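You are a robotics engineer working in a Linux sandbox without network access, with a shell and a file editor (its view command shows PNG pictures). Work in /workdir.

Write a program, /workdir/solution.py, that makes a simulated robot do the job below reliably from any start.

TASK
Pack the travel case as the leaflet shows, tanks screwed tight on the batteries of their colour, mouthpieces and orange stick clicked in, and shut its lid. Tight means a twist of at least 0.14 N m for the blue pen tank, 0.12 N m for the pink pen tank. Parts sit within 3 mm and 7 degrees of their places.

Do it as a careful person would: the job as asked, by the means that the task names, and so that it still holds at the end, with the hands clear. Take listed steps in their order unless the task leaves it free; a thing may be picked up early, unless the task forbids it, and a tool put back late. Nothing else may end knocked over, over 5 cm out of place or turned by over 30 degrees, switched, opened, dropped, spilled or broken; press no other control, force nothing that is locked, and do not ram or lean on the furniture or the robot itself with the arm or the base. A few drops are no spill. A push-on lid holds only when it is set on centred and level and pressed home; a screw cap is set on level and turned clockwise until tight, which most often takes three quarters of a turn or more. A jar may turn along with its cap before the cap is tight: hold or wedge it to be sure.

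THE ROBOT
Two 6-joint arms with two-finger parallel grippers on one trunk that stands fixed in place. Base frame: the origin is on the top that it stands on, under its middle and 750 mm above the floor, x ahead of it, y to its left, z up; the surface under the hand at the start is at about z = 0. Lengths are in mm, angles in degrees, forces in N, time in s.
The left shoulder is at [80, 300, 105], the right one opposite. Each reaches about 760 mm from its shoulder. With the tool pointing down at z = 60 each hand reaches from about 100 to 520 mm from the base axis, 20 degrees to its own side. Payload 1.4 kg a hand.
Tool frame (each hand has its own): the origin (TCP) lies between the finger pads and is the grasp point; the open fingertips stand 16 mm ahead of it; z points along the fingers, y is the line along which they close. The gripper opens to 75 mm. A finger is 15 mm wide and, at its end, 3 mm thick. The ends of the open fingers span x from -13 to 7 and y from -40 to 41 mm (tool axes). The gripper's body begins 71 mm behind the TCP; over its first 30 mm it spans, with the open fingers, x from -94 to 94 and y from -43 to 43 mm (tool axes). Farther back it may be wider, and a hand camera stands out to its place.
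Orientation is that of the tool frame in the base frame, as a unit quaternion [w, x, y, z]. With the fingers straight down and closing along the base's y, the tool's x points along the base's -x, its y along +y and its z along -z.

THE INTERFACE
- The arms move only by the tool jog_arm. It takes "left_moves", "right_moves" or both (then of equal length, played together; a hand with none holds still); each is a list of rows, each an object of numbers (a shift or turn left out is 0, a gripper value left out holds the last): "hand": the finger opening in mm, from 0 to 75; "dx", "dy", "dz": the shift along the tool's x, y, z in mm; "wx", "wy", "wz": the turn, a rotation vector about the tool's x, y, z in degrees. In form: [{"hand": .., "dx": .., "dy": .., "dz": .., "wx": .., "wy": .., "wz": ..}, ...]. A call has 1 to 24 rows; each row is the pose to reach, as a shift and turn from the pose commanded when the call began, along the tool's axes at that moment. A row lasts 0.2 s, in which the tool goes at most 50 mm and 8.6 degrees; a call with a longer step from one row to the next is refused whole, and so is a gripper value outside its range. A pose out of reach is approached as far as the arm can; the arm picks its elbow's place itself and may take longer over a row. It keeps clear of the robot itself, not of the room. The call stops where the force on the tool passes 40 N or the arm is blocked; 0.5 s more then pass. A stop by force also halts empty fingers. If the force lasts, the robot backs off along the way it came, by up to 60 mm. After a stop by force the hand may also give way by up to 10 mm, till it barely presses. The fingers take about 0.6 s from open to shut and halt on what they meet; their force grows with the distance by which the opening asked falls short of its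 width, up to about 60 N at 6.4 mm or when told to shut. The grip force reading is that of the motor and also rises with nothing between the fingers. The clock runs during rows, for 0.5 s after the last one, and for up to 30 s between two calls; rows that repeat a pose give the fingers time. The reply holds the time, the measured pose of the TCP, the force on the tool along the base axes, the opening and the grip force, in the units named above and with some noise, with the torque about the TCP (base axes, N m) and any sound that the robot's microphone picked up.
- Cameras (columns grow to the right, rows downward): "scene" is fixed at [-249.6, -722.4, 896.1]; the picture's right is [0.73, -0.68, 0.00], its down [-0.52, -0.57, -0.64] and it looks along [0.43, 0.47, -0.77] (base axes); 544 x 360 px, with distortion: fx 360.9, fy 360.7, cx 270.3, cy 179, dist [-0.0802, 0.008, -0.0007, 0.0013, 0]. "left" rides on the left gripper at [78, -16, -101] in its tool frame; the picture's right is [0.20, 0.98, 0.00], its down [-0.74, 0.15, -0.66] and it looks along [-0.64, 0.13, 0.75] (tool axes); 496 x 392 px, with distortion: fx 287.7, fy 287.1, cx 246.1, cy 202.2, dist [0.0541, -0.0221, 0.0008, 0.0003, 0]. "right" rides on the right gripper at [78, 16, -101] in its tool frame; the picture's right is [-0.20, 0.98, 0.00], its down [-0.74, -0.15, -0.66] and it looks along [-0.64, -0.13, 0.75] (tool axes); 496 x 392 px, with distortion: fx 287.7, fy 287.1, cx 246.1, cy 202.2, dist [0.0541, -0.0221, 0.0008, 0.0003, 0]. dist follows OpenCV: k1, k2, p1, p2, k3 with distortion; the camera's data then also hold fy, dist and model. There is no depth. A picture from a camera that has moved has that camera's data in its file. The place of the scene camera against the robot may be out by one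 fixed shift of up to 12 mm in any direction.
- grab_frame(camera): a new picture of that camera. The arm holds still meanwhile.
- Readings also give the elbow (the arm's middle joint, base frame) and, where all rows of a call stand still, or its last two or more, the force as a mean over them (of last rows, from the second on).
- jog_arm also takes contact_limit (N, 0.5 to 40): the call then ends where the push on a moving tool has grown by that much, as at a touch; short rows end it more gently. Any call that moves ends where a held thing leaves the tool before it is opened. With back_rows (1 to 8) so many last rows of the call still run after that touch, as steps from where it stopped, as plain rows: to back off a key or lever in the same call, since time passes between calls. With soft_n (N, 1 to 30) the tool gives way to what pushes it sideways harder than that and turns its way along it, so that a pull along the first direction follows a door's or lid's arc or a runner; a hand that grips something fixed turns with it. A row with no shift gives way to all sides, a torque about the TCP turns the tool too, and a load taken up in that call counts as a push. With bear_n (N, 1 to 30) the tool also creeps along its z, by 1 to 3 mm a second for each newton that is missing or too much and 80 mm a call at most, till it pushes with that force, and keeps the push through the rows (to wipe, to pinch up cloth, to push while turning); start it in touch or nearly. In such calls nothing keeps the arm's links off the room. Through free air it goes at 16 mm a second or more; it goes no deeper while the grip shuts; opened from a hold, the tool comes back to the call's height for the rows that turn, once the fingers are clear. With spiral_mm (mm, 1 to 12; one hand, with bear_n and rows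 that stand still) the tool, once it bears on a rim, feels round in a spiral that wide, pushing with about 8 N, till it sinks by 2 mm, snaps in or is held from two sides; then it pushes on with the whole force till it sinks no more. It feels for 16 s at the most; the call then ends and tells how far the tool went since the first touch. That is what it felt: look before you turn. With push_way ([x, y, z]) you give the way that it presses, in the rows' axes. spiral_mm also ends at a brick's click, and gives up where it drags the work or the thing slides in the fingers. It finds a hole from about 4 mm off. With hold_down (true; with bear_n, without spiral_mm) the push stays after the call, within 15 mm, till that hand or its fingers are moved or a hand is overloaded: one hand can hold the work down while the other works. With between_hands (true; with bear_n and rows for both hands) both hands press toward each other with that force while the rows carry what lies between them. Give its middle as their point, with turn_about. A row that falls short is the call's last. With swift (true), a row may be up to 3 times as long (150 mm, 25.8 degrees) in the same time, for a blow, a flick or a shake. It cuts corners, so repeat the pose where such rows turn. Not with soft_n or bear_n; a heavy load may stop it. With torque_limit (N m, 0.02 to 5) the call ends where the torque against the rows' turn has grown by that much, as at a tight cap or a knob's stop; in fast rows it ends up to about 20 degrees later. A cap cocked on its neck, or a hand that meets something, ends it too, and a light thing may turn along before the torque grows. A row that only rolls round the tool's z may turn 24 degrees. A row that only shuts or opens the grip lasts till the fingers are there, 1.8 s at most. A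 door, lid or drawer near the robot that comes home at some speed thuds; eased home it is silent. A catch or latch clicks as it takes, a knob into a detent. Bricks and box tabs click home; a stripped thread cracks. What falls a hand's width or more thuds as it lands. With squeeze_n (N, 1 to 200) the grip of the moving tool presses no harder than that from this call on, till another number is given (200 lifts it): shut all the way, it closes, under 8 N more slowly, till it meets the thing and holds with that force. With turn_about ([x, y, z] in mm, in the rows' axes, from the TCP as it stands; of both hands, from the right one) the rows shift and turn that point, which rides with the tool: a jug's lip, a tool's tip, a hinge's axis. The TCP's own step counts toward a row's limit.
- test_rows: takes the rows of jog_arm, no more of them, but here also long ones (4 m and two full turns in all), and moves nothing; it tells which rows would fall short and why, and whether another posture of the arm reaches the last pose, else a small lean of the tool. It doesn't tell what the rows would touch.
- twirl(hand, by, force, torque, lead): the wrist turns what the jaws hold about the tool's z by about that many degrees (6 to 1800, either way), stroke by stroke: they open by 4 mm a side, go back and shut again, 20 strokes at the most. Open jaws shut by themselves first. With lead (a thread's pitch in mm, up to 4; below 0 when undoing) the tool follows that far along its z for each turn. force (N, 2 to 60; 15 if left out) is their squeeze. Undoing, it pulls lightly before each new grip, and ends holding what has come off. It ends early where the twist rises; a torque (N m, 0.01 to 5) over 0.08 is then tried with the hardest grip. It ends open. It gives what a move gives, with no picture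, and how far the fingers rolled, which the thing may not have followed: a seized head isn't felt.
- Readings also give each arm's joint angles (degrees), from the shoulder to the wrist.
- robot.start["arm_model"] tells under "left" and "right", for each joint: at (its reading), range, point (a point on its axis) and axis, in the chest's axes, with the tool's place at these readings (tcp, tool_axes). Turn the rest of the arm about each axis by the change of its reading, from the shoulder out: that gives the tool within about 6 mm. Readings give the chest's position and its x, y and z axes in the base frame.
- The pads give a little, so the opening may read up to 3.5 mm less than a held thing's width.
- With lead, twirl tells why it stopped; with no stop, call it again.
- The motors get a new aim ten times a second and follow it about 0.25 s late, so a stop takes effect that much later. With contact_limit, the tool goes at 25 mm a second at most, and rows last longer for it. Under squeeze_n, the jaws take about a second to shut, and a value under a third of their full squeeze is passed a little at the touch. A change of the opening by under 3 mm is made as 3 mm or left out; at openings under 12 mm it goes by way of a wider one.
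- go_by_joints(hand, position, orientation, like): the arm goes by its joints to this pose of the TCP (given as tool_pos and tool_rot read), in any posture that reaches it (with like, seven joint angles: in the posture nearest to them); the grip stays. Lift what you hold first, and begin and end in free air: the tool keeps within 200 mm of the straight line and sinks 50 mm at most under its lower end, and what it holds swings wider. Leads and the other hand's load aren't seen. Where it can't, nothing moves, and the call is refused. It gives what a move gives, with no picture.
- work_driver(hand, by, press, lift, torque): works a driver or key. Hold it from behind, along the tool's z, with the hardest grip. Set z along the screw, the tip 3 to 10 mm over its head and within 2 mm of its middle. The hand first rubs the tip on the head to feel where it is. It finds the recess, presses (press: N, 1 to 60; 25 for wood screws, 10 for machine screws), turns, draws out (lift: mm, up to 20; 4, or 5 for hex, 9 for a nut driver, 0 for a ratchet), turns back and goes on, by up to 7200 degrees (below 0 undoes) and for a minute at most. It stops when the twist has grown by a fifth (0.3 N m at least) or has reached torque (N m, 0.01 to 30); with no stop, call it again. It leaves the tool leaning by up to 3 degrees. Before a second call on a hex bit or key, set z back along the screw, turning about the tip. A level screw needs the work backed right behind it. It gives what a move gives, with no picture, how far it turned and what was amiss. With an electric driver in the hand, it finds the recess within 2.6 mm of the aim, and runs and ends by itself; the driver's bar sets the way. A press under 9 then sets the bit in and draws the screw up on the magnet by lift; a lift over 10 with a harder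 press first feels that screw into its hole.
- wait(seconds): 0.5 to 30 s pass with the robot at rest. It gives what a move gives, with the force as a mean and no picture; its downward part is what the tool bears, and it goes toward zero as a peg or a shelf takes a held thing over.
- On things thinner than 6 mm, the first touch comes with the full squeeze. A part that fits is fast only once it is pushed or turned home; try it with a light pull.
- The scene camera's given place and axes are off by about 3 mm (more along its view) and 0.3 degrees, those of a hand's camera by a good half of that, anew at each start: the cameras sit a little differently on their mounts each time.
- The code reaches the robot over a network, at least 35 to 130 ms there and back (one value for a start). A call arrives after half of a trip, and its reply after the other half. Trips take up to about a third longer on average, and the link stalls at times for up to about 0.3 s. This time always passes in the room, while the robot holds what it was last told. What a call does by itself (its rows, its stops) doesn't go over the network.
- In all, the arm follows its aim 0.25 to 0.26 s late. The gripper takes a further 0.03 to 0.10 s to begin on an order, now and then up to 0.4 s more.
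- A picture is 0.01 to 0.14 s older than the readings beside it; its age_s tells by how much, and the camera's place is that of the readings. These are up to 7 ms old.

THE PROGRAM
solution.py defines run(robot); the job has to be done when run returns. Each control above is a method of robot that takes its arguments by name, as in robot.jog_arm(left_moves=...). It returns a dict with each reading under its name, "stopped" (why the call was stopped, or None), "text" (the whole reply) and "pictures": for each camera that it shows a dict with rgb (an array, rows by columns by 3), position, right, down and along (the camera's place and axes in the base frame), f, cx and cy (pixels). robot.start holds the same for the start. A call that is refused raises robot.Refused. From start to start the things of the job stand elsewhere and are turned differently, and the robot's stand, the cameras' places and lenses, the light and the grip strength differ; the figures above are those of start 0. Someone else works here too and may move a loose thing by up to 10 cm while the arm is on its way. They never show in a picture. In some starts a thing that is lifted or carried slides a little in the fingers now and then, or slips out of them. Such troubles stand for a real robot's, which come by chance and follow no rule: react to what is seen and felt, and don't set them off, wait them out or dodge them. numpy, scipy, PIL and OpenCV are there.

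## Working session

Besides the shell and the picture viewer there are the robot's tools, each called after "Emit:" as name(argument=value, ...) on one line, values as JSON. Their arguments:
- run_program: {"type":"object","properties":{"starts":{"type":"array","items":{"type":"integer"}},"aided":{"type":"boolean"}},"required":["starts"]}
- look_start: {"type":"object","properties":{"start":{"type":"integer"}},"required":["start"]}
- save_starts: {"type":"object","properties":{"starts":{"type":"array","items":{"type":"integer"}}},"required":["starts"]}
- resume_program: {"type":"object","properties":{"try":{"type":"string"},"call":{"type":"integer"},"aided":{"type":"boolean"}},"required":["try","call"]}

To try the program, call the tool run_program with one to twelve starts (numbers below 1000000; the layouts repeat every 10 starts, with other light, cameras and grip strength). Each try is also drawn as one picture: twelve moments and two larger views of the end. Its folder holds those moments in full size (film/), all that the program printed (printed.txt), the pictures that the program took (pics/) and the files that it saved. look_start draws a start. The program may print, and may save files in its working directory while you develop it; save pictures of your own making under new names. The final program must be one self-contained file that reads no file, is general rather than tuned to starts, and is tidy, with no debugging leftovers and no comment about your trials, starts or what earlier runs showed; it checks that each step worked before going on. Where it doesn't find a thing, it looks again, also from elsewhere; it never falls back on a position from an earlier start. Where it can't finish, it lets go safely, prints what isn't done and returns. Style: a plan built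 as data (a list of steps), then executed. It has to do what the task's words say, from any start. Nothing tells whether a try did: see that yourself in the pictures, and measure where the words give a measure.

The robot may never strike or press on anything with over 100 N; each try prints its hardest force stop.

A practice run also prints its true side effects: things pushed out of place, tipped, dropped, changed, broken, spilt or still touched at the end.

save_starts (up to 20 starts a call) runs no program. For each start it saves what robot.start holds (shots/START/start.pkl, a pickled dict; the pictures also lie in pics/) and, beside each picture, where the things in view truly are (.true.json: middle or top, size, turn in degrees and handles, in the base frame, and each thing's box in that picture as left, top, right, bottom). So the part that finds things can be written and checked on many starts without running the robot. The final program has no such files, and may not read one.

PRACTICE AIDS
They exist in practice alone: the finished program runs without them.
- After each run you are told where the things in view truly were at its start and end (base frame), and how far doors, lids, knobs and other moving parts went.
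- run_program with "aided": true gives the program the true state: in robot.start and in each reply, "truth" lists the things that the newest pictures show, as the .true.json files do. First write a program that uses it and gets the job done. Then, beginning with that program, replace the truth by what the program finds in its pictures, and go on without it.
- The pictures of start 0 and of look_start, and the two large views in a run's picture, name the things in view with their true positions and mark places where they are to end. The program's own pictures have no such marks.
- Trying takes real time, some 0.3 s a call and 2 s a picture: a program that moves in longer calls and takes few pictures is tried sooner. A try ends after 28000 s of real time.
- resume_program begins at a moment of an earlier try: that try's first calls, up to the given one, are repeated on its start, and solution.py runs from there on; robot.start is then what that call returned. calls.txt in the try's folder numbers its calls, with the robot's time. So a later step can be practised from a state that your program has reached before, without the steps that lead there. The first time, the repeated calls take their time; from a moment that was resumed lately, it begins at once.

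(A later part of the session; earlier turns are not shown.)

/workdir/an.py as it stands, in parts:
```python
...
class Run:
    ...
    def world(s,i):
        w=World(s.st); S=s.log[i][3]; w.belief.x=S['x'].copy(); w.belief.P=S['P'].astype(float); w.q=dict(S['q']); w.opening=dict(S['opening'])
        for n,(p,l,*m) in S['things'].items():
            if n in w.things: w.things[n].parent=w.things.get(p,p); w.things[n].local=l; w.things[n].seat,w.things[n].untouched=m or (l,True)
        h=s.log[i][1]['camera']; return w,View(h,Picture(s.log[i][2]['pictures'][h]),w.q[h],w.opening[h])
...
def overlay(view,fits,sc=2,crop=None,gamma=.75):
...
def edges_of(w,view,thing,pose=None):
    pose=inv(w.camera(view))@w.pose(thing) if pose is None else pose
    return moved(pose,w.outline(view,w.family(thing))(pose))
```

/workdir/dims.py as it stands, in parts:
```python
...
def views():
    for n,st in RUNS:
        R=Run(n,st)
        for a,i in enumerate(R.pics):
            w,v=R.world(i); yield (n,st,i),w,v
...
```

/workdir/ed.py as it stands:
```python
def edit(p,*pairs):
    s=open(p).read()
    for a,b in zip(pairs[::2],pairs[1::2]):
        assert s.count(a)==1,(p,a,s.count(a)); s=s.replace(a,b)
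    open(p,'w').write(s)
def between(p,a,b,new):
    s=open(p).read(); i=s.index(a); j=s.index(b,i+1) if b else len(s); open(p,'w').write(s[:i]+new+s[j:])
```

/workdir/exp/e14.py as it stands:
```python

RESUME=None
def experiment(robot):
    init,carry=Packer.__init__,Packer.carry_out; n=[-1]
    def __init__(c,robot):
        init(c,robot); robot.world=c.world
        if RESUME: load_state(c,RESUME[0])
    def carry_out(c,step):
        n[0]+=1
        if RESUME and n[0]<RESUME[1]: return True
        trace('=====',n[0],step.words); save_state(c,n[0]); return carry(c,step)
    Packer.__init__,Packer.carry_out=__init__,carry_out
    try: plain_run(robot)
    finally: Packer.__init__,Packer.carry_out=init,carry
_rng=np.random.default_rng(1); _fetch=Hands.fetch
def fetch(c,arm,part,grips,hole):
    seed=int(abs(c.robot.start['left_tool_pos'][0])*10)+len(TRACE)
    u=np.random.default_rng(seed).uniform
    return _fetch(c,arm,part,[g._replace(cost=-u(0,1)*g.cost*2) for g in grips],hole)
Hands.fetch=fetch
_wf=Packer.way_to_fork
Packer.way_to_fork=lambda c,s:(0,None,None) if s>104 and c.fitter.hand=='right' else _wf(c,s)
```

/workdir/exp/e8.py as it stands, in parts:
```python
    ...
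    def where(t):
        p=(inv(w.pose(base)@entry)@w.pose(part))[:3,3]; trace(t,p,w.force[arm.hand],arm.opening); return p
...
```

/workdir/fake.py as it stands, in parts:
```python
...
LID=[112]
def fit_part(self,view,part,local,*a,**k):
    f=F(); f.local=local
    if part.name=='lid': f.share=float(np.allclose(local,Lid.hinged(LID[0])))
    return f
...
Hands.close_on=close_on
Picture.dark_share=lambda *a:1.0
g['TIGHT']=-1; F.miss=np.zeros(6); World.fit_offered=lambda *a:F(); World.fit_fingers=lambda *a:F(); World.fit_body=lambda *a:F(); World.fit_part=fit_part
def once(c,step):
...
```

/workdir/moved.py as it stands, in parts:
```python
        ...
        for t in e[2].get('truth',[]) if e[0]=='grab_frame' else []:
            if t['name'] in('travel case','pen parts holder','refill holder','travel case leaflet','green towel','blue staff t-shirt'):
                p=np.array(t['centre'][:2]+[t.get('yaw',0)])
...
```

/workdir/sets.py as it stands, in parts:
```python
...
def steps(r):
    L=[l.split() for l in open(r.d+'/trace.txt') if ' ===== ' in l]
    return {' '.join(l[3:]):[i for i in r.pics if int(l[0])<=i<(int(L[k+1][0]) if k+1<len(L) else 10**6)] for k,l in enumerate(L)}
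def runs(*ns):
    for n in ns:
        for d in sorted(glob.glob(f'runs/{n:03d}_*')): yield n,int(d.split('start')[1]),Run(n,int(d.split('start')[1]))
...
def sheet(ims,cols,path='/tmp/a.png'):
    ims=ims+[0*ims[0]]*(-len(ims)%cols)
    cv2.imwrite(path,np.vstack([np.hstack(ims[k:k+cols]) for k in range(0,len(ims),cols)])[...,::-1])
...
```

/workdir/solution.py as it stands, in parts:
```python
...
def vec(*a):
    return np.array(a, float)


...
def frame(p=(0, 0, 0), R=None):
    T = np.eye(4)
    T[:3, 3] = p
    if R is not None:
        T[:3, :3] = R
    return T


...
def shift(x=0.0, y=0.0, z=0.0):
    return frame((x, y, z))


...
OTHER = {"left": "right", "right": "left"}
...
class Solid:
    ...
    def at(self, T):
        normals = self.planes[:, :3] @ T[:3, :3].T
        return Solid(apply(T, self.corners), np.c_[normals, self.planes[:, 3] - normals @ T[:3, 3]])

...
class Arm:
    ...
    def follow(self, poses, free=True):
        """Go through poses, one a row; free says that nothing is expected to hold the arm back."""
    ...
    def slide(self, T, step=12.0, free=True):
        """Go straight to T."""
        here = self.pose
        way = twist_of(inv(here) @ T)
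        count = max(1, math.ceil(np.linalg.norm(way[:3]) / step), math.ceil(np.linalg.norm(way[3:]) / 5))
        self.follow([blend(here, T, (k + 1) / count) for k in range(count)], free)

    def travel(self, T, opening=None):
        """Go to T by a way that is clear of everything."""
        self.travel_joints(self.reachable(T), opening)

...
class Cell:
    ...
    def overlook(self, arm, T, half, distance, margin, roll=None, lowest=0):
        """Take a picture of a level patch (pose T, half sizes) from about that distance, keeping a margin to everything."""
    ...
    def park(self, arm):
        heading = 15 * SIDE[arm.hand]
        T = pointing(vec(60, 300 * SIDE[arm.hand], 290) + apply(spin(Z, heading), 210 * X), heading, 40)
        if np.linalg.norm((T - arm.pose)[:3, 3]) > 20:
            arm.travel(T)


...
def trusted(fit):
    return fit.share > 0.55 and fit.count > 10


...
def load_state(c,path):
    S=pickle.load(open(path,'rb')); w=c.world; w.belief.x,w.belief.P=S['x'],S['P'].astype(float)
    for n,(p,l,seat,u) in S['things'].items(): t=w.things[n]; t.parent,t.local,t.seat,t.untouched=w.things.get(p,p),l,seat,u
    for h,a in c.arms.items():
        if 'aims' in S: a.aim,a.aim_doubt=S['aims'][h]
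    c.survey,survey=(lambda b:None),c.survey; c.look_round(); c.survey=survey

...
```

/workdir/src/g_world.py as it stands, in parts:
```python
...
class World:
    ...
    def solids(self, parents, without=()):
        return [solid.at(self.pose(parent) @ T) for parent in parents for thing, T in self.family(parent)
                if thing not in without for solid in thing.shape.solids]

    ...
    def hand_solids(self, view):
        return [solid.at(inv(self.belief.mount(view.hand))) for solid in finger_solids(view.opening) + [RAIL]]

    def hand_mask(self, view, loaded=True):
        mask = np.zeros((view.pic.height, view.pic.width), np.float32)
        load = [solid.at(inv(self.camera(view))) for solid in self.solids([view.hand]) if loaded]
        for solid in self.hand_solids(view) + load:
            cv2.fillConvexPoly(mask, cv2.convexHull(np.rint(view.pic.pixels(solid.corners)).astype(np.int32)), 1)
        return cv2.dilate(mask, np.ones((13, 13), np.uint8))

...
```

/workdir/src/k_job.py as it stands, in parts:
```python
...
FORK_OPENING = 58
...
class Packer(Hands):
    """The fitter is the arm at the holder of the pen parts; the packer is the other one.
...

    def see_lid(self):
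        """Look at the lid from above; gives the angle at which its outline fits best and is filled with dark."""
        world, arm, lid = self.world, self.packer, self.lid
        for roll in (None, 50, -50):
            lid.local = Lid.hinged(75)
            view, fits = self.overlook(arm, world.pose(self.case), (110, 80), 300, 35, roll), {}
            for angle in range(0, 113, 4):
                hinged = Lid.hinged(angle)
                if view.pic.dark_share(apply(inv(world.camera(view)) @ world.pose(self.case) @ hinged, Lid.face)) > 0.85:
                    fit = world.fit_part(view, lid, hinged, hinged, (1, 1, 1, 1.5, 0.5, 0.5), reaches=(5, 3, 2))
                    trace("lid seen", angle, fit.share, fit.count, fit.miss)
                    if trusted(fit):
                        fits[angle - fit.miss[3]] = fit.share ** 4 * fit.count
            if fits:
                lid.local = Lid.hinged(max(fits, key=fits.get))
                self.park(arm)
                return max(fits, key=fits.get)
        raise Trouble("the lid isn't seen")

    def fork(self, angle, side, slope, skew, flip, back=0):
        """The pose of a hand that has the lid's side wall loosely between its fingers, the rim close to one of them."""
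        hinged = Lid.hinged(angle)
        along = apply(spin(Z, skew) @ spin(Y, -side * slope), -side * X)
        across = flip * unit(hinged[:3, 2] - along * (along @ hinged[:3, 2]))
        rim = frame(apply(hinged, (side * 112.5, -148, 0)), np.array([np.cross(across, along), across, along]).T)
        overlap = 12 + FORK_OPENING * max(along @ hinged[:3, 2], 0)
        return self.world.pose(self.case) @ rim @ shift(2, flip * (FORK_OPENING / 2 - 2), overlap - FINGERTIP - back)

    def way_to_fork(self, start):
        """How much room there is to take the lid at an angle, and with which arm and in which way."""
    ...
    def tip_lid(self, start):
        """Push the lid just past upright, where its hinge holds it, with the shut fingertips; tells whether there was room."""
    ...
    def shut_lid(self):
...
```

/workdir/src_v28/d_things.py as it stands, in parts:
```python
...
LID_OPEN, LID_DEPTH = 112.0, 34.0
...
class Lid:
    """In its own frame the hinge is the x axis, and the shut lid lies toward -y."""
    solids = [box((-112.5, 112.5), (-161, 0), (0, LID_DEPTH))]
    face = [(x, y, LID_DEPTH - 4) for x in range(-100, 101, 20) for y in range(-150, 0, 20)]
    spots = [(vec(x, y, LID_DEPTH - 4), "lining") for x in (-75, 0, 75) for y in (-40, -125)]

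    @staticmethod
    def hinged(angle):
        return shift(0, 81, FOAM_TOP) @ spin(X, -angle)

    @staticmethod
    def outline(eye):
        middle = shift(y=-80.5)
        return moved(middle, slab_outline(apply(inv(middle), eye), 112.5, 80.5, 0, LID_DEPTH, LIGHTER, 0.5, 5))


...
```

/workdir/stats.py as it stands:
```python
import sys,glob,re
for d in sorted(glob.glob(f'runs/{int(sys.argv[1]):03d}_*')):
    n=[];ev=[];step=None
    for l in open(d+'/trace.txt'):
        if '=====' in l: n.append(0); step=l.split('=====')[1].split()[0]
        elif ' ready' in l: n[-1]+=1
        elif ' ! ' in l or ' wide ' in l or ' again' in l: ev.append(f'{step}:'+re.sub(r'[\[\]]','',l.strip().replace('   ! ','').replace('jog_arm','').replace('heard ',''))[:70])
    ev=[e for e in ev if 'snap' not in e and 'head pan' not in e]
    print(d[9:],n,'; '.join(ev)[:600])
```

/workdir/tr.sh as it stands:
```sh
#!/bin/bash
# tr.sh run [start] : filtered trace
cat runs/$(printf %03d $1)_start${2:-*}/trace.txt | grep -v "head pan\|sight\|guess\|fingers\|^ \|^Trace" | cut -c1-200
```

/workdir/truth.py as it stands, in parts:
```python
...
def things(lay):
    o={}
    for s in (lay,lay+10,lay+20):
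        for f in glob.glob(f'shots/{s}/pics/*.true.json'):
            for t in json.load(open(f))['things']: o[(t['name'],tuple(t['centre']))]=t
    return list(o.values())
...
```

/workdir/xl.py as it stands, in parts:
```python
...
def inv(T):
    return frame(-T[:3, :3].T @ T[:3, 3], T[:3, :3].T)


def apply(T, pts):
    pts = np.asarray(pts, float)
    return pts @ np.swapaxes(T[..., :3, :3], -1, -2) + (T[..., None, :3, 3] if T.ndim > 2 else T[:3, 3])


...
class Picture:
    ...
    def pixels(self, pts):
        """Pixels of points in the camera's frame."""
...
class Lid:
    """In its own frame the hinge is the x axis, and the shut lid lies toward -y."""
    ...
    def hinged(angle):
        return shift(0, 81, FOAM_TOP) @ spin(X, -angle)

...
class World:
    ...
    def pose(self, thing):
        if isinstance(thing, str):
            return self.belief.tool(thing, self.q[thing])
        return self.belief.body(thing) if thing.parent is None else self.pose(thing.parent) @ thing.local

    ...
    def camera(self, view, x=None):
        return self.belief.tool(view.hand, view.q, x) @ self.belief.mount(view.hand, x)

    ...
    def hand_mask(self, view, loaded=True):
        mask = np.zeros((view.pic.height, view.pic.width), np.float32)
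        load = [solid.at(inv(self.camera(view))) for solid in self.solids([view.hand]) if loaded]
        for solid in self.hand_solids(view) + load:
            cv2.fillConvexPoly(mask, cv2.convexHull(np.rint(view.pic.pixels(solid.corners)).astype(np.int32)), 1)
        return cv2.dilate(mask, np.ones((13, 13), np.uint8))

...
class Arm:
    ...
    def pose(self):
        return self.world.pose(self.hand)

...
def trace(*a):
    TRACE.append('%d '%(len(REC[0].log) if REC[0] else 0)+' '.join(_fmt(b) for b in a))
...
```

```bash
cd /workdir; python3 stats.py 30; ./tr.sh 30 52 | sed -n '/shut the lid/,$p' | head -50; ./tr.sh 30 57 | sed -n '/click the blue/,$p' | head -20;  ./tr.sh 30 59 | sed -n '/click the blue/,$p' | head -60
```

```text
start50 [0, 1, 0, 1, 4, 0, 1, 1, 1, 1, 1, 1, 1, 1, 1, 1, 1, 1, 1, 1, 1, 1, 0] 22:830  thud
start51 [0, 1, 0, 1, 1, 0, 1, 1, 1, 1, 1, 1, 1, 1, 1, 1, 1, 1, 1, 1, 1, 1, 0] 22:835  thud
start52 [0, 1, 0, 1, 1, 0, 1, 2, 1, 1, 1, 1, 1, 1, 1, 1, 2, 2, 1, 1, 1, 1, 0] 22:847 again the lid isn't seen; 22:882 again the lid isn't seen; 22:893 wide case 0.20 23 0.65; 22:902 again the lid isn't seen; 22:913 wide case 0.19 32 0.86; 22:922 again the lid isn't seen
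start53 [0, 1, 0, 2, 1, 0, 1, 4, 1, 1, 1, 1, 1, 1, 5, 1, 1, 1, 1, 1, 1, 1, 0] 22:921  thud
start54 [0, 1, 0, 1, 1, 0, 1, 1, 1, 2, 1, 1, 3, 1, 1, 1, 1, 1, 1, 1, 1, 1, 0] 22:850  thud
start55 [0, 1, 0, 1, 1, 0, 1, 1, 1, 1, 1, 1, 1, 1, 1, 1, 1, 1, 1, 1, 1, 1, 0] 22:816  thud
start56 [0, 1, 0, 1, 2, 0, 1, 1, 3, 1, 1, 1, 2, 1, 1, 1, 1, 1, 1, 1, 1, 1, 0] 22:854  left hand out of reach, approached as far as the arm can row 3 (r
start57 [0, 1, 0, 1, 1, 0, 1, 0] 7:302 again no room to set the blue mouthpiece; 7:325 again no room to set the blue mouthpiece; 7:346 again no room to set the blue mouthpiece; 7:367 again no room to set the blue mouthpiece
start58 [0, 1, 0, 1, 1, 0, 1, 1, 1, 1, 1, 1, 2, 1, 1, 1, 1, 1, 1, 1, 1, 1, 0] 22:828  thud
start59 [0, 1, 0, 1, 1, 0, 1, 22] 7:675 again the blue mouthpiece doesn't go in; 7:699 again no room to set the blue mouthpiece; 7:721 again no room to set the blue mouthpiece; 7:744 again no room to set the blue mouthpiece
829 ===== 22 shut the lid
829 tip right 24.52
842 lid seen 52 0.36 35 [0.21 -0.14 -0.28 0.86 -0.01 0.16]
842 lid seen 56 0.47 43 [-0.00 -0.11 -1.18 -1.54 -0.07 -0.02]
842 lid seen 60 0.49 42 [0.00 -0.13 -1.45 -0.68 -0.10 0.05]
842 lid seen 64 0.49 41 [0.00 -0.01 -1.69 -1.45 -0.14 0.09]
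842 lid seen 68 0.42 25 [0.00 0.06 0.09 -0.55 -0.18 -0.01]
842 lid seen 72 0.44 22 [0.19 0.21 -0.06 0.13 -0.09 0.03]
842 lid seen 76 0.48 22 [-0.10 -0.11 0.72 2.72 0.23 -0.02]
842 lid seen 80 0.45 24 [-0.15 -0.35 1.25 -0.30 -0.13 -0.04]
842 lid seen 84 0.32 15 [0.00 -0.25 1.23 -0.02 -0.13 -0.03]
842 lid seen 88 0.36 15 [0.00 -0.33 1.20 -0.02 -0.13 -0.04]
842 lid seen 92 0.38 15 [-0.00 -0.41 1.14 -0.01 -0.12 -0.04]
842 lid seen 96 0.38 15 [-0.00 -0.48 1.09 -0.01 -0.12 -0.05]
842 lid seen 100 0.38 15 [-0.00 -0.54 1.04 -0.01 -0.12 -0.06]
842 lid seen 104 0.38 15 [0.00 -0.61 0.99 -0.01 -0.11 -0.07]
842 lid seen 108 0.38 15 [0.00 -0.67 0.94 -0.01 -0.11 -0.08]
842 lid seen 112 0.38 15 [0.00 -0.73 0.88 -0.00 -0.10 -0.09]
845 lid seen 60 0.24 10 [-0.00 -0.09 -1.11 -0.34 0.18 0.01]
845 lid seen 64 0.24 8 [-0.00 -0.01 -1.34 -0.64 0.19 0.04]
845 lid seen 68 0.27 6 [-0.00 -0.01 -0.03 0.18 -0.11 0.03]
847 lid seen 32 0.44 18 [0.35 0.17 -1.69 -1.56 0.02 0.23]
847 lid seen 36 0.39 13 [-0.09 -0.13 -1.77 -0.55 -0.14 -0.04]
847 lid seen 40 0.06 2 [0.09 -0.00 -0.25 0.16 0.12 0.01]
847 lid seen 44 0.21 4 [0.11 0.09 -0.02 0.07 0.02 0.12]
847 lid seen 48 0.00 0 [0.00 0.00 0.00 0.00 0.00 0.00]
847 lid seen 52 0.00 0 [0.00 0.00 0.00 0.00 0.00 0.00]
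847 lid seen 56 0.00 0 [0.00 0.00 0.00 0.00 0.00 0.00]
847 lid seen 60 0.00 0 [0.00 0.00 0.00 0.00 0.00 0.00]
847 lid seen 64 0.00 0 [0.00 0.00 0.00 0.00 0.00 0.00]
847 lid seen 68 0.00 0 [0.00 0.00 0.00 0.00 0.00 0.00]
847 lid seen 72 0.00 0 [0.00 0.00 0.00 0.00 0.00 0.00]
847 lid seen 76 0.00 0 [0.00 0.00 0.00 0.00 0.00 0.00]
847 lid seen 80 0.00 0 [0.00 0.00 0.00 0.00 0.00 0.00]
847 lid seen 84 0.00 0 [0.00 0.00 0.00 0.00 0.00 0.00]
847 lid seen 88 0.00 0 [0.00 0.00 0.00 0.00 0.00 0.00]
847 lid seen 92 0.00 0 [0.00 0.00 0.00 0.00 0.00 0.00]
847 lid seen 96 0.00 0 [0.00 0.00 0.00 0.00 0.00 0.00]
847 lid seen 100 0.00 0 [0.00 0.00 0.00 0.00 0.00 0.00]
847 lid seen 104 0.00 0 [0.00 0.00 0.00 0.00 0.00 0.00]
847 lid seen 108 0.00 0 [0.00 0.00 0.00 0.00 0.00 0.00]
847 lid seen 112 0.00 0 [0.00 0.00 0.00 0.00 0.00 0.00]
847 again the lid isn't seen
864 lid seen 52 0.37 34 [0.27 0.00 -0.30 -1.00 0.03 0.19]
864 lid seen 56 0.45 40 [-0.00 -0.06 -0.86 -1.38 -0.00 -0.00]
864 lid seen 60 0.51 43 [0.01 -0.10 -1.12 -0.47 -0.03 0.04]
864 lid seen 64 0.56 45 [-0.00 -0.00 -1.37 -1.35 -0.08 0.06]
864 lid seen 68 0.47 28 [-0.00 0.30 0.08 -0.64 -0.16 0.01]
864 lid seen 72 0.45 22 [0.02 0.03 -0.05 0.25 -0.10 0.01]
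864 lid seen 76 0.50 11 [0.05 0.07 -0.16 2.20 -0.07 -0.00]
293 ===== 7 click the blue pen's mouthpiece in
293 lean blue mouthpiece 0.00
295 part blue mouthpiece 1.00 27 [0.03 0.03 -0.00 -0.01 0.03 -0.00]
297 part blue mouthpiece 1.00 26 [0.06 -0.04 -0.00 0.01 -0.01 0.00]
299 grip blue mouthpiece 7.80
302 load blue mouthpiece 0.78 14 [0.21 -0.06 0.13 0.08 -1.30 -0.00] [-0.16 -0.08 26.30] [1.40 0.08 -57.28]
302 again no room to set the blue mouthpiece
325 lean blue mouthpiece 15.00
325 again no room to set the blue mouthpiece
346 lean blue mouthpiece 15.00
346 again no room to set the blue mouthpiece
367 lean blue mouthpiece 15.00
367 again no room to set the blue mouthpiece
305 ===== 7 click the blue pen's mouthpiece in
305 lean blue mouthpiece -12.00
308 part blue mouthpiece 1.00 24 [0.04 0.03 0.00 -0.08 0.05 -0.00]
310 part blue mouthpiece 1.00 23 [0.15 0.02 0.00 0.07 0.12 -0.00]
312 grip blue mouthpiece 7.80
315 load blue mouthpiece 0.77 10 [-0.32 0.10 -0.24 -0.12 -1.79 -0.01] [-2.74 0.13 25.32] [13.71 -0.12 -55.63]
318 part blue battery 0.89 50 [-0.05 0.19 -0.00 0.10 0.42 0.00]
318 load blue mouthpiece 0.92 12 [-0.41 0.09 -0.25 -0.12 -1.96 -0.02] [-2.88 0.12 25.30] [13.88 -0.12 -55.59]
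320 part blue battery 0.70 26 [-0.06 0.09 -0.00 0.61 -1.29 -0.00]
321 ready
322 sunk [1.84 1.51 -0.65] [0.20 0.50 3.30]
323 sunk [1.59 1.67 -0.68] [0.80 -0.70 3.50]
324 sunk [3.50 1.74 -0.48] [3.40 0.30 7.70]
325 sunk [2.71 1.63 -0.77] [-0.10 1.60 6.30]
326 sunk [2.73 2.27 -1.04] [0.40 0.70 6.70]
327 sunk [2.93 2.69 -1.24] [1.10 -0.90 8.50]
328 sunk [4.16 2.36 -1.60] [-1.30 3.20 7.90]
329 sunk [3.53 2.62 -1.48] [-1.30 1.80 9.70]
330 sunk [3.41 2.15 -1.67] [-0.20 0.00 9.90]
331 sunk [3.75 3.34 -1.78] [0.00 0.10 13.00]
335 part blue battery 0.76 32 [-0.00 0.10 0.00 0.20 0.00 -0.00]
337 ready
338 sunk [1.55 0.74 -0.75] [3.60 0.00 3.70]
339 sunk [1.76 1.88 -0.47] [0.30 -0.10 1.60]
340 sunk [1.86 0.99 -0.80] [2.50 -0.80 5.60]
341 sunk [3.50 1.54 -1.15] [0.10 -1.30 6.40]
342 sunk [3.48 2.30 -1.32] [-2.00 0.50 4.10]
343 sunk [3.16 2.02 -1.52] [-0.60 -1.00 6.10]
344 sunk [3.08 1.79 -1.51] [0.00 -0.10 6.60]
345 sunk [4.02 0.81 -1.97] [-1.30 0.00 5.80]
346 sunk [4.00 2.13 -2.05] [1.80 -0.70 9.20]
347 sunk [3.95 1.55 -2.24] [-1.50 0.30 8.50]
348 sunk [4.52 1.90 -2.30] [1.20 -0.30 12.10]
352 part blue battery 0.73 30 [-0.03 0.03 0.00 0.24 -1.74 0.00]
352 load blue mouthpiece 1.00 14 [-0.49 -0.04 -0.18 0.04 -1.90 0.00] [-2.94 -0.05 25.37] [13.81 0.04 -55.61]
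356 ready
357 sunk [0.82 1.29 -0.53] [-0.60 -0.80 1.80]
358 sunk [2.72 1.41 -0.51] [0.40 -0.70 3.60]
359 sunk [2.75 1.92 -0.60] [0.50 -0.90 4.40]
360 sunk [3.08 2.14 -0.75] [0.50 0.50 5.30]
361 sunk [3.23 2.11 -0.97] [1.40 -0.10 7.70]
362 sunk [4.28 1.94 -1.37] [-0.30 1.80 6.50]
363 sunk [3.09 2.60 -1.48] [0.40 0.10 8.20]
364 sunk [4.11 1.13 -1.68] [-2.00 1.70 7.90]
365 sunk [4.07 2.19 -1.76] [-2.90 0.50 8.20]
366 sunk [4.36 1.24 -2.15] [-0.60 0.70 10.30]
367 sunk [4.46 1.06 -2.24] [-0.10 0.20 12.10]
371 part blue battery 0.87 33 [0.02 -0.03 -0.00 -0.15 -0.12 0.00]
373 ready
374 sunk [2.08 2.39 -0.43] [-0.10 -0.40 2.80]
375 sunk [1.99 1.49 -0.91] [0.50 -1.20 3.20]
376 sunk [2.56 1.61 -1.10] [-2.70 2.10 2.10]
377 sunk [3.86 2.01 -1.08] [1.00 -0.50 5.00]
378 sunk [4.30 2.24 -1.36] [0.80 -0.90 5.90]
379 sunk [4.52 1.52 -1.81] [-0.70 -1.80 6.10]
380 sunk [5.02 1.92 -1.89] [1.40 -0.60 9.10]
381 sunk [4.76 1.69 -2.07] [-0.10 -1.20 8.90]
382 sunk [5.40 2.15 -2.28] [1.20 -1.00 10.30]
383 sunk [4.73 2.00 -2.48] [-0.90 -0.80 10.60]
384 sunk [4.55 1.90 -2.60] [-0.30 -2.20 12.70]
```

```bash
cd /workdir && cat tq.py | head -20; python3 tq.py 30 52 828 843; ls runs/030_start52/film | head -20
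```

```text
import sys,pickle,numpy as np,glob
from xl import *
# tq.py run start from to : readings in calls
d=glob.glob(f'runs/{int(sys.argv[1]):03d}_start{sys.argv[2]}')[0]
st,log=pickle.load(open(d+'/log.pkl','rb'))
for i in range(int(sys.argv[3]),int(sys.argv[4])):
    n,k,r,_=log[i]
    if n=='grab_frame': print(i,'pic',k['camera']); continue
    h='left' if 'left_moves' in k else 'right'; o=OTHER[h]
    T=rdpose(r,h); U=rdpose(r,o); R=T[:3,:3]
    f=lambda v:' '.join('%6.1f'%x for x in v); g=lambda v:' '.join('%5.2f'%x for x in v)
    print(i,h[0],len(k[h+'_moves']),'w %.1f %.1f'%(r[h+'_gripper_width'],r[o+'_gripper_width']),'roll %4.0f'%r[h+'_joint angles'][6],'| F',f(np.array(r[h+'_force'])@U[:3,:3]),'|',f(np.array(r[o+'_force'])@U[:3,:3]),'| T',g(np.array(r[h+'_wrist_torque'])@U[:3,:3]),'|',g(np.array(r[o+'_wrist_torque'])@U[:3,:3]),'| rel',f((inv(U)@T)[:3,3]),(r['stopped'] or '')[:30])
828 pic left
829 l 12 w 23.2 29.2 roll    0 | F    4.3   -1.8    3.7 |   -0.4   -0.6    0.1 | T -0.03 -0.13  0.00 | -0.01  0.00  0.01 | rel  124.1  689.1 -119.0 
830 r 1 w 0.0 23.2 roll   -0 | F   -1.0    1.2    0.0 |    0.9   -0.7    0.5 | T  0.01 -0.02  0.02 |  0.00  0.00 -0.01 | rel  136.8 -685.3 -132.0 
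831 r 1 w 0.0 23.2 roll   -0 | F   -0.6   -1.0    0.6 |    0.7   -0.1    1.9 | T  0.02 -0.03  0.02 | -0.03 -0.06 -0.00 | rel  136.8 -685.3 -132.0 
832 r 24 w 0.0 23.2 roll  -62 | F   -1.3   -0.6    0.5 |    0.5   -1.4    1.0 | T  0.03  0.04  0.00 |  0.03 -0.01 -0.02 | rel  222.4 -393.6 -147.3 
833 r 9 w 0.0 23.2 roll  -78 | F   -0.1   -2.2    0.8 |    1.7   -0.0    0.9 | T  0.01  0.06  0.02 | -0.04 -0.01 -0.01 | rel  334.3 -348.4 -155.5 
834 r 7 w 0.0 23.2 roll  -78 | F   -0.3    0.4   -1.8 |    0.9   -0.2    0.5 | T  0.06 -0.02 -0.02 |  0.02 -0.04 -0.01 | rel  357.9 -349.2 -126.1 
835 r 11 w 0.0 23.2 roll  -79 | F    2.8   -1.1    0.5 |    0.9   -0.2    0.5 | T  0.09 -0.04 -0.02 |  0.01 -0.04 -0.01 | rel  263.7 -360.3 -100.6 
836 r 8 w 0.0 23.2 roll  -77 | F    0.0    0.1    1.3 |   -0.1    0.2    0.3 | T -0.06  0.05  0.01 |  0.01 -0.03 -0.06 | rel  268.7 -375.7 -145.8 
837 r 24 w 0.0 23.2 roll   -8 | F    1.7    0.6    2.1 |    0.8    0.0    1.2 | T  0.04 -0.01 -0.02 |  0.01 -0.03 -0.07 | rel  131.6 -648.3 -114.1 
838 r 4 w 0.0 23.2 roll    0 | F    4.6    1.4    2.2 |    1.0   -0.0    0.1 | T -0.03 -0.06 -0.11 | -0.01 -0.03 -0.02 | rel  134.1 -683.4 -127.5 
839 l 24 w 75.1 0.0 roll  -86 | F   -0.0    1.6    2.0 |    0.2    0.8    1.2 | T  0.10  0.03 -0.03 | -0.01 -0.03 -0.02 | rel  142.8  475.3  -75.9 
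840 l 5 w 75.1 0.0 roll -100 | F    0.8   -1.2   -1.2 |    1.6   -0.1    0.8 | T -0.07 -0.04  0.01 | -0.01  0.01 -0.03 | rel  161.6  434.5  -87.7 
841 pic left
842 l 24 w 75.1 0.0 roll    6 | F   -0.0   -1.6    0.2 |    1.0    0.5    1.1 | T -0.02 -0.13  0.02 |  0.03 -0.02 -0.00 | rel  150.9  413.9  -74.7 
00_0s.png
01_36s.png
02_79s.png
03_135s.png
04_218s.png
05_337s.png
06_465s.png
07_644s.png
08_794s.png
09_981s.png
10_1147s.png
11_1367s.png
```

View /workdir/runs/030_start52/film.png

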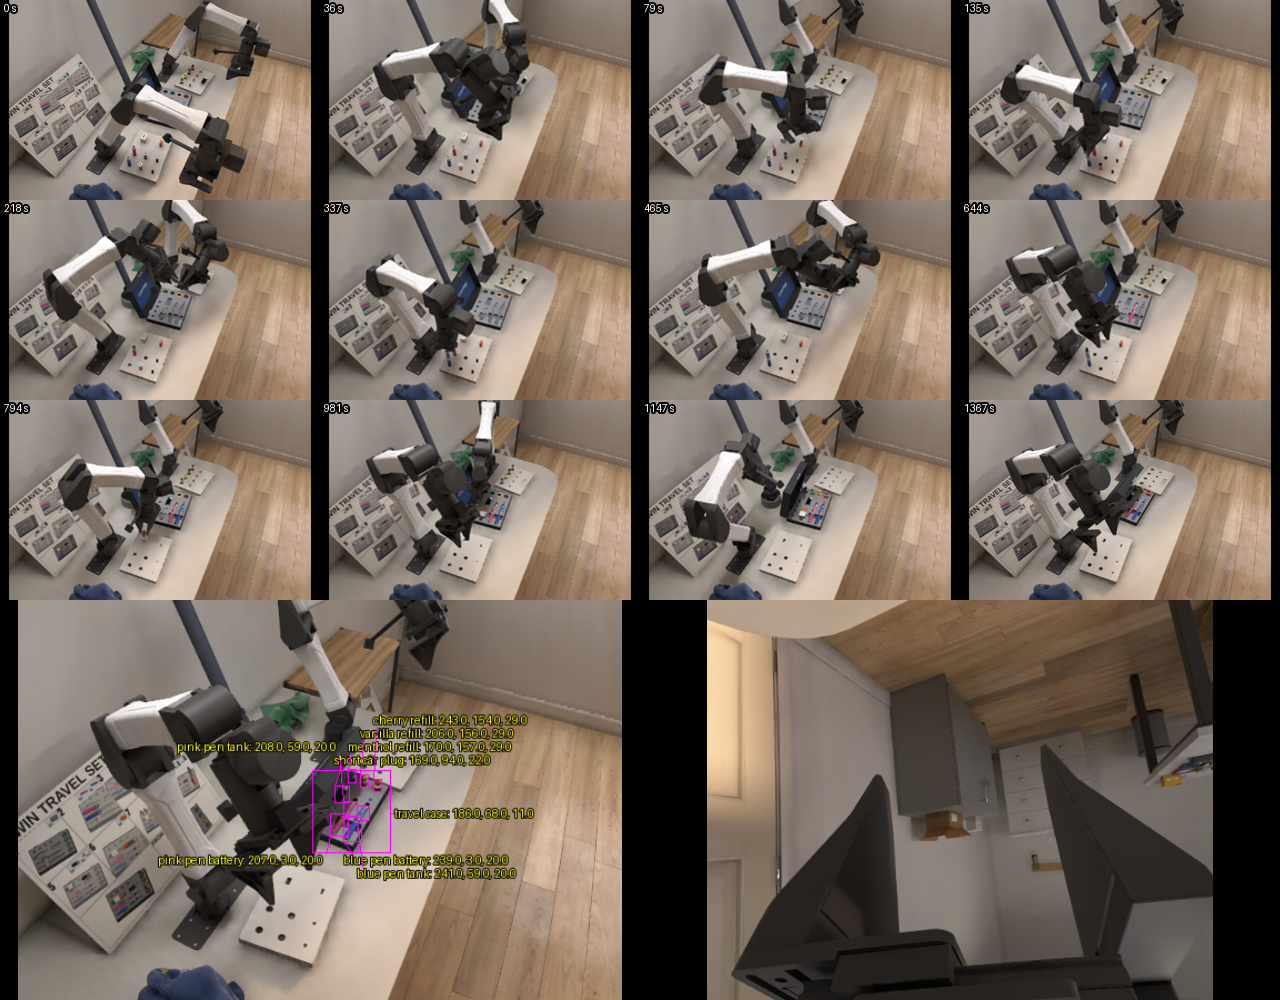

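```bash
cd /workdir && cat > t.py <<'E'
from sets import *
r=Run(30,52)
for i,(n,k,rep,S) in enumerate(r.log):
    if i>=820 and n=='grab_frame':
        print(i,k['camera'],[(t.get('name'),t.get('middle') or t.get('centre'),t.get('turn'),t.get('now')) for t in rep.get('truth',[]) if 'travel case' in str(t.get('name')) and 'leaf' not in t.get('name')])
print(r.log[841][2]['truth'][0])
ims=[]
for i in (841,844,846):
    w,v=r.world(i); lid=w.things['lid']; lid.local=Lid.hinged(80)
    ims.append(overlay(v,[edges_of(w,v,w.things['case'])],1))
sheet(ims,3)
E
python3 t.py | cut -c1-250
```

```text
828 left [('travel case', [195.0, 41.0, 11.0], None, None)]
841 left [('travel case', [195.0, 41.0, 11.0], None, None)]
844 left [('travel case', [195.0, 41.0, 11.0], None, None)]
846 left [('travel case', [195.0, 41.0, 11.0], None, None)]
857 left [('travel case', [195.0, 41.0, 11.0], None, None)]
859 left [('travel case', [195.0, 41.0, 11.0], None, None)]
863 left [('travel case', [195.0, 41.0, 11.0], None, None)]
876 left [('travel case', [186.0, 68.0, 11.0], None, None)]
879 left [('travel case', [186.0, 68.0, 11.0], None, None)]
881 left [('travel case', [186.0, 68.0, 11.0], None, None)]
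892 left [('travel case', [186.0, 68.0, 11.0], None, None)]
896 left [('travel case', [186.0, 68.0, 11.0], None, None)]
899 left [('travel case', [186.0, 68.0, 11.0], None, None)]
901 left [('travel case', [186.0, 68.0, 11.0], None, None)]
912 left [('travel case', [186.0, 68.0, 11.0], None, None)]
916 left [('travel case', [186.0, 68.0, 11.0], None, None)]
919 left [('travel case', [186.0, 68.0, 11.0], None, None)]
921 left [('travel case', [186.0, 68.0, 11.0], None, None)]
{'name': 'travel case', 'centre': [195.0, 41.0, 11.0], 'size': [225.0, 160.0, 22.0], 'yaw': 97.0, 'tilt': 0, 'foot_top_z': [0.0, 22.0]}
```

View /tmp/a.png

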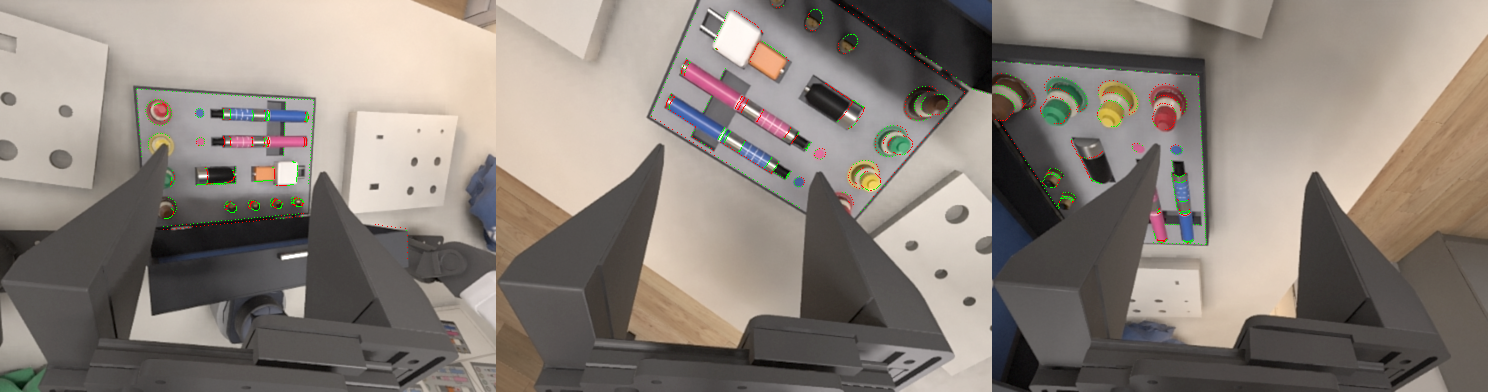

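```bash
cd /workdir && ./tr.sh 30 52 | sed -n '/shut the lid/,$p' | grep -v "lid seen" | head; ./tr.sh 30 52 | grep "^864 lid seen" | tail -9 | cut -c1-30 | tr '\n' ';'; python3 tq.py 30 52 863 877 | cut -c1-80
```

```text
829 ===== 22 shut the lid
829 tip right 24.52
847 again the lid isn't seen
866 lid 18.52 right [-1 30 0 1]
882 again the lid isn't seen
893 wide case 0.20 23 0.65
902 again the lid isn't seen
913 wide case 0.19 32 0.86
922 again the lid isn't seen
864 lid seen 80 0.45 23 [0.05 ;864 lid seen 84 0.33 15 [-0.00;864 lid seen 88 0.37 15 [-0.00;864 lid seen 92 0.38 15 [-0.00;864 lid seen 96 0.38 15 [-0.00;864 lid seen 100 0.38 15 [-0.0;864 lid seen 104 0.38 15 [-0.0;864 lid seen 108 0.38 15 [-0.0;864 lid seen 112 0.38 15 [-0.0;863 pic left
864 l 24 w 75.1 14.0 roll  -13 | F   -0.3    0.4   -0.6 |   -0.0   -0.2    0.2 |
865 l 5 w 75.1 14.0 roll    1 | F    1.2   -0.5    1.6 |    0.2   -0.5    1.0 | 
866 r 17 w 57.5 75.1 roll  -37 | F   -3.5   -1.7   -0.4 |    1.1   -0.6    0.5 |
867 r 9 w 57.5 75.1 roll  -17 | F   -2.7   -3.3   -3.6 |   -0.8   -0.3    0.1 | 
868 r 24 w 57.5 75.1 roll   13 | F    1.6    1.5   -1.9 |   -0.4   -0.8    0.4 |
869 r 8 w 57.5 75.1 roll   21 | F   -1.1    0.6   -1.1 |   -0.8   -0.3   -0.3 | 
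870 r 14 w 57.5 75.1 roll   16 | F    1.5    1.0   -1.0 |    0.6    0.1    0.3 |
871 r 9 w 57.5 75.1 roll   16 | F    0.7   -0.6    0.7 |   -0.6   -1.1    0.8 | 
872 r 4 w 57.5 75.1 roll    3 | F    0.4    1.4    0.8 |   -0.2   -0.9    0.8 | 
873 r 15 w 57.5 75.1 roll   -0 | F   -0.3    0.7    0.3 |    0.0   -1.0   -0.3 |
874 l 24 w 75.1 57.5 roll  -86 | F   -3.4   -1.0   -1.9 |   -0.3   -0.3    0.2 |
875 l 5 w 75.1 57.5 roll  -99 | F   -3.4   -0.3   -1.3 |    1.2    0.3    1.3 | 
876 pic left
```

```bash
cd /workdir && sed -n 1,62p src/b_vis.py
```

```text
# ---------------------------------------------------------------- pictures and edge fitting

class Picture:
    """One picture with its lens, and the camera's pose as the robot reads it."""

    def __init__(self, data):
        self.rgb = np.asarray(data["rgb"], np.float32)
        self.height, self.width = self.rgb.shape[:2]
        self.f = vec(data["f"], data.get("fy", data["f"]))
        self.c = vec(data["cx"], data["cy"])
        self.dist = np.asarray(data.get("dist", np.zeros(5)), float)
        axes = np.array([data["right"], data["down"], data["along"]], float).T
        self.pose = frame(data["position"], Rotation.from_matrix(axes).as_matrix())
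        self.smooth = cv2.GaussianBlur(self.rgb, (0, 0), 0.6)

    def pixels(self, pts):
        """Pixels of points in the camera's frame."""
        depth = np.maximum(pts[..., 2], 1.0)
        x, y = np.clip(pts[..., 0] / depth, -1.4, 1.4), np.clip(pts[..., 1] / depth, -1.4, 1.4)
        k1, k2, p1, p2, k3 = self.dist
        r2 = np.minimum(x * x + y * y, 1.6)
        k = 1 + r2 * (k1 + r2 * (k2 + r2 * k3))
        return np.stack([x * k + 2 * p1 * x * y + p2 * (r2 + 2 * x * x),
                         y * k + p1 * (r2 + 2 * y * y) + 2 * p2 * x * y], -1) * self.f + self.c

    def rays(self, uv):
        K = np.array([[self.f[0], 0, self.c[0]], [0, self.f[1], self.c[1]], [0, 0, 1]])
        xy = cv2.undistortPoints(np.asarray(uv, float).reshape(-1, 1, 2), K, self.dist).reshape(-1, 2)
        return np.c_[xy, np.ones(len(xy))]

    def sample(self, uv, image=None):
        flat = uv.reshape(-1, 2).astype(np.float32)
        pad = -len(flat) % 1000
        flat = np.vstack([flat, np.zeros((pad, 2), np.float32)]).reshape(-1, 1000, 2)
        image = self.smooth if image is None else image
        out = cv2.remap(image, flat, None, cv2.INTER_LINEAR, borderMode=cv2.BORDER_REPLICATE)
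        return out.reshape(-1, *image.shape[2:])[:uv.size // 2].reshape(uv.shape[:-1] + image.shape[2:])

    def frames(self, pts):
        """Which points of the camera's frame lie inside the picture."""
        uv = self.pixels(pts)
        return (pts[..., 2] > 20) & (uv > 3).all(-1) & (uv[..., 0] < self.width - 4) & (uv[..., 1] < self.height - 4)

    def dark_share(self, pts):
        """The share of those points of the camera's frame that lie in the picture at which it is dark."""
        grey, uv = self.smooth.mean(2), self.pixels(pts[self.frames(pts)])
        return float(np.mean(self.sample(uv, grey) < 0.45 * np.percentile(grey, 95))) if len(uv) > 10 else 0.0


def edges(points, along, outward, change, slack=0.0):
    """Edge samples as rows: point, direction, the way out of the shape, the colour's change on that way, slack in pixels."""
    points = np.atleast_2d(points)
    return np.hstack([points] + [np.broadcast_to(a, points.shape) for a in (along, outward, change)] + [0 * points[:, :1] + slack])


def straight_edge(a, b, outward, change, step=2.5, trim=1.0, slack=0.0):
    a, b = np.asarray(a, float), np.asarray(b, float)
    length = np.linalg.norm(b - a)
    s = np.linspace(trim, length - trim, max(2, round(length / step)))
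    return edges(a + np.outer(s, (b - a) / length), (b - a) / length, outward, change, slack)
```

```bash
cd /workdir && cat > t.py <<'E'
from sets import *
ANG=np.arange(0,113,2)
HULL=np.array([(x,y,z) for x in np.linspace(-112.5,112.5,7) for y in np.linspace(-161,0,7) for z in (0,34)])
def cover(w,v):
    grey=v.pic.smooth.mean(2); wt=np.where(grey<0.45*np.percentile(grey,95),1,-3)*(w.hand_mask(v)==0)
    out=[]
    for a in ANG:
        m=np.zeros(grey.shape,np.uint8)
        P=apply(inv(w.camera(v))@w.pose(w.things['case'])@Lid.hinged(a),HULL)
        cv2.fillConvexPoly(m,cv2.convexHull(np.rint(v.pic.pixels(P[P[:,2]>20])).astype(np.int32)),1); out.append((wt*m).sum())
    return np.array(out)
for n,s,r in runs(27,28,30):
    S=steps(r).get('shut the lid')
    if not S: continue
    tr=open(r.d+'/trace.txt').read(); o=[]
    for i in S:
        if f'\n{i+1} lid seen' not in tr: continue
        w,v=r.world(i); c=cover(w,v); now=[t.get('now') for t in r.log[i][2].get('truth',[]) if t['name']=='travel case lid']
        o.append((i,int(ANG[c.argmax()]),now and round(now[0])))
    print(n,s,o[:9])
E
python3 t.py
```

```text
27 30 [(862, 92, []), (873, 88, []), (910, 88, []), (947, 112, []), (984, 88, [])]
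27 32 [(1104, 84, []), (1115, 84, [])]
27 33 [(1231, 112, []), (1243, 0, 0)]
27 34 [(838, 110, []), (879, 112, []), (919, 112, []), (960, 112, [])]
27 36 [(798, 112, [])]
28 41 [(855, 0, 0)]
28 42 [(785, 0, [])]
28 44 [(825, 0, [])]
28 45 [(810, 0, [])]
28 46 [(853, 0, 0)]
28 48 [(834, 0, [])]
28 49 [(791, 0, [])]
30 50 [(835, 0, [])]
30 51 [(840, 0, 0)]
30 52 [(841, 82, []), (844, 70, []), (846, 44, []), (863, 82, []), (876, 62, []), (879, 62, []), (881, 30, []), (896, 62, []), (899, 62, [])]
30 53 [(926, 0, 0)]
30 54 [(855, 0, 0)]
30 55 [(821, 0, 0)]
30 56 [(857, 0, [])]
30 58 [(833, 0, [])]
```

```bash
cd /workdir && cat rs.sh; python3 - <<'E'
from ed import *
between('src/k_job.py','    def see_lid(self):','    def fork(self','''    def see_lid(self):
        """Look at the lid from three sides; gives the angle at which it covers the most dark and the least light."""
        world, arm, lid, angles = self.world, self.packer, self.lid, np.arange(0, LID_OPEN + 1, 2)
        lid.local, views, cover = Lid.hinged(90), [], 0
        for roll in (None, 70, -70):
            views.append(self.overlook(arm, world.pose(self.case) @ shift(0, 30, 50), (110, 100), 300, 35, roll))
            case, dark = inv(world.camera(views[-1])) @ world.pose(self.case), views[-1].pic.dark()
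            weight = np.where(dark, 1, -3) * (1 - world.hand_mask(views[-1]))
            cover += vec(*(np.sum(weight * views[-1].pic.silhouette([apply(case @ Lid.hinged(a), Lid.points)])) for a in angles))
            trace("lid seen", angles[cover.argmax()], cover.max())
        angle = angles[cover.argmax()]
        lid.local = Lid.hinged(angle)
        fit = max((world.fit_part(view, lid, lid.local, lid.local, (1, 1, 1, 1.5, 0.5, 0.5), reaches=(5, 3, 2)) for view in views),
                  key=lambda fit: fit.share * fit.count)
        trace("lid fit", fit.share, fit.count, fit.miss)
        self.park(arm)
        return angle - fit.miss[3] if trusted(fit) else angle

''')
between('src/b_vis.py','    def dark_share','\n\ndef edges','''    def dark(self):
        grey = self.smooth.mean(2)
        return grey < 0.45 * np.percentile(grey, 95)

    def silhouette(self, bodies):
        """A mask of convex bodies, each given by points in the camera's frame."""
        mask = np.zeros((self.height, self.width), np.float32)
        for pts in bodies:
            cv2.fillConvexPoly(mask, cv2.convexHull(np.rint(self.pixels(pts)).astype(np.int32)), 1)
        return mask
''')
between('src/g_world.py','''        mask = np.zeros((view.pic.height, view.pic.width), np.float32)
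        load''','''        return cv2.dilate(mask''','''        load = [solid.at(inv(self.camera(view))) for solid in self.solids([view.hand]) if loaded]
        mask = view.pic.silhouette([solid.corners for solid in self.hand_solids(view) + load])
''')
edit('src/d_things.py','''    face = [(x, y, LID_DEPTH - 4) for x in range(-100, 101, 20) for y in range(-150, 0, 20)]
''','''    points = list(itertools.product(np.linspace(-112.5, 112.5, 7), np.linspace(-161, 0, 7), (0, LID_DEPTH)))
''')
edit('fake.py','Picture.dark_share=lambda *a:1.0\n','''sl=Packer.see_lid
def see(s): sl(s); s.lid.local=Lid.hinged(LID[0]); return LID[0]
Packer.see_lid=see
''')
E
cat > exp/e15.py <<'E'
RESUME=None
def experiment(robot):
    c=Packer(robot); robot.world=c.world; load_state(c,RESUME[0])
    def part(a,b):
        gap,arm,way=c.way_to_fork(a); trace('fork',gap,arm.hand,way)
        c.park(c.arms[OTHER[arm.hand]]); arm.travel(c.fork(a,*way,50),FORK_OPENING); arm.slide(c.fork(a,*way),6)
        arm.follow([c.fork(x,*way) for x in np.arange(a,b-.1,-2.5)],free=False); c.lid.local=Lid.hinged(b+8)
        arm.slide(arm.pose@shift(z=-50),6); c.park(arm)
    a=c.see_lid(); trace('ANGLE',a)
    if c.fitter.hand=='right': c.tip_lid(112)
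    else: part(108,80)
    a=c.see_lid(); trace('ANGLE',a)
    part(a-4,58); a=c.see_lid(); trace('ANGLE',a)
    c.lid_touched=True; c.shut_lid()
E
./mk.sh exp/e14.py; ./dry.sh " again" 0 2 | cut -c1-40; grep "=====.*lid" runs/030_start5{0,2}/trace.txt; ./rs.sh exp/e15.py runs/030_start52/state_22.pkl 22; tail -22 solution.py | head -5
```

```text
#!/bin/bash
# rs.sh exp state_file step : build solution.py that resumes
./mk.sh $1; sed -i "s#^RESUME=None#RESUME=('$(realpath $2)',$3)#" solution.py; grep -c "^RESUME=(" solution.py
The case is packed and shut.;0 cpu 35 ['
The case is packed and shut.;2 cpu 32 ['
runs/030_start50/trace.txt:823 ===== 22 shut the lid
runs/030_start52/trace.txt:829 ===== 22 shut the lid
1
        if 'aims' in S: a.aim,a.aim_doubt=S['aims'][h]
    c.survey,survey=(lambda b:None),c.survey; c.look_round(); c.survey=survey

MOVES=[]
def _follow(self,poses,free=True,_f=Arm.follow,**o):
```

Emit:
resume_program(try="030_start52", call=829, aided=true)

```text
start 52: the program ran to its end; ended at 1289 s after 62 calls; force stops 0; side effects: none; picture: runs/031_start52/film.png
truly, at the start (base frame, mm): travel case middle [195.0, 41.0, 11.0], turned 97.0 degrees; blue pen battery middle [181.0, -315.0, 41.0], turned 96.0 degrees; pink pen battery middle [176.0, -266.0, 41.0], turned 96.0 degrees; white wall plug middle [177.0, -190.0, 27.0], turned 6.0 degrees; short car plug middle [279.0, 288.0, 21.0], turned -5.0 degrees; tobacco refill middle [183.0, 319.0, 27.0], turned 85.0 degrees; brass pen coil middle [224.0, 223.0, 18.0], turned 85.0 degrees; menthol refill middle [176.0, 227.0, 27.0], turned 85.0 degrees; brass pen coil middle [228.0, 269.0, 18.0], turned 85.0 degrees; vanilla refill middle [179.0, 273.0, 27.0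], turned 85.0 degrees; brass pen coil middle [232.0, 315.0, 18.0], turned 85.0 degrees; cherry refill middle [187.0, 365.0, 27.0], turned 85.0 degrees; blue pen tank middle [222.0, -260.0, 31.0], turned 96.0 degrees; black mouthpiece middle [276.0, -305.0, 24.0], turned 96.0 degrees; pink pen tank middle [228.0, -310.0, 31.0], turned 96.0 degrees; black mouthpiece middle [270.0, -255.0, 24.0], turned 96.0 degrees
truly, at the end (base frame, mm): travel case middle [195.0, 41.0, 11.0], turned 97.0 degrees; refill holder middle [229.0, 292.0, 7.0], turned 85.0 degrees; pen parts holder middle [218.0, -241.0, 10.0], turned 96.0 degrees; blue staff t-shirt middle [166.0, -550.0, 41.0], its own corners (two of the hem, then the upper outer ends) [[168.0, -681.0, 4.0], [143.0, -531.0, 2.0], [273.0, -646.0, 1.0], [102.0, -634.0, 1.0]], the middle of its top edge [192.0, -420.0, 7.0], 13% lying open; travel case lid middle [196.0, 41.0, 48.0], turned to -0.0 degrees (shut 0.0, open 112.0)
truly, parts that move: travel case lid turns from 0 (shut) to 112 (open) degrees: -0 at the start, -0 to -0 on the way, -0 at the end
```

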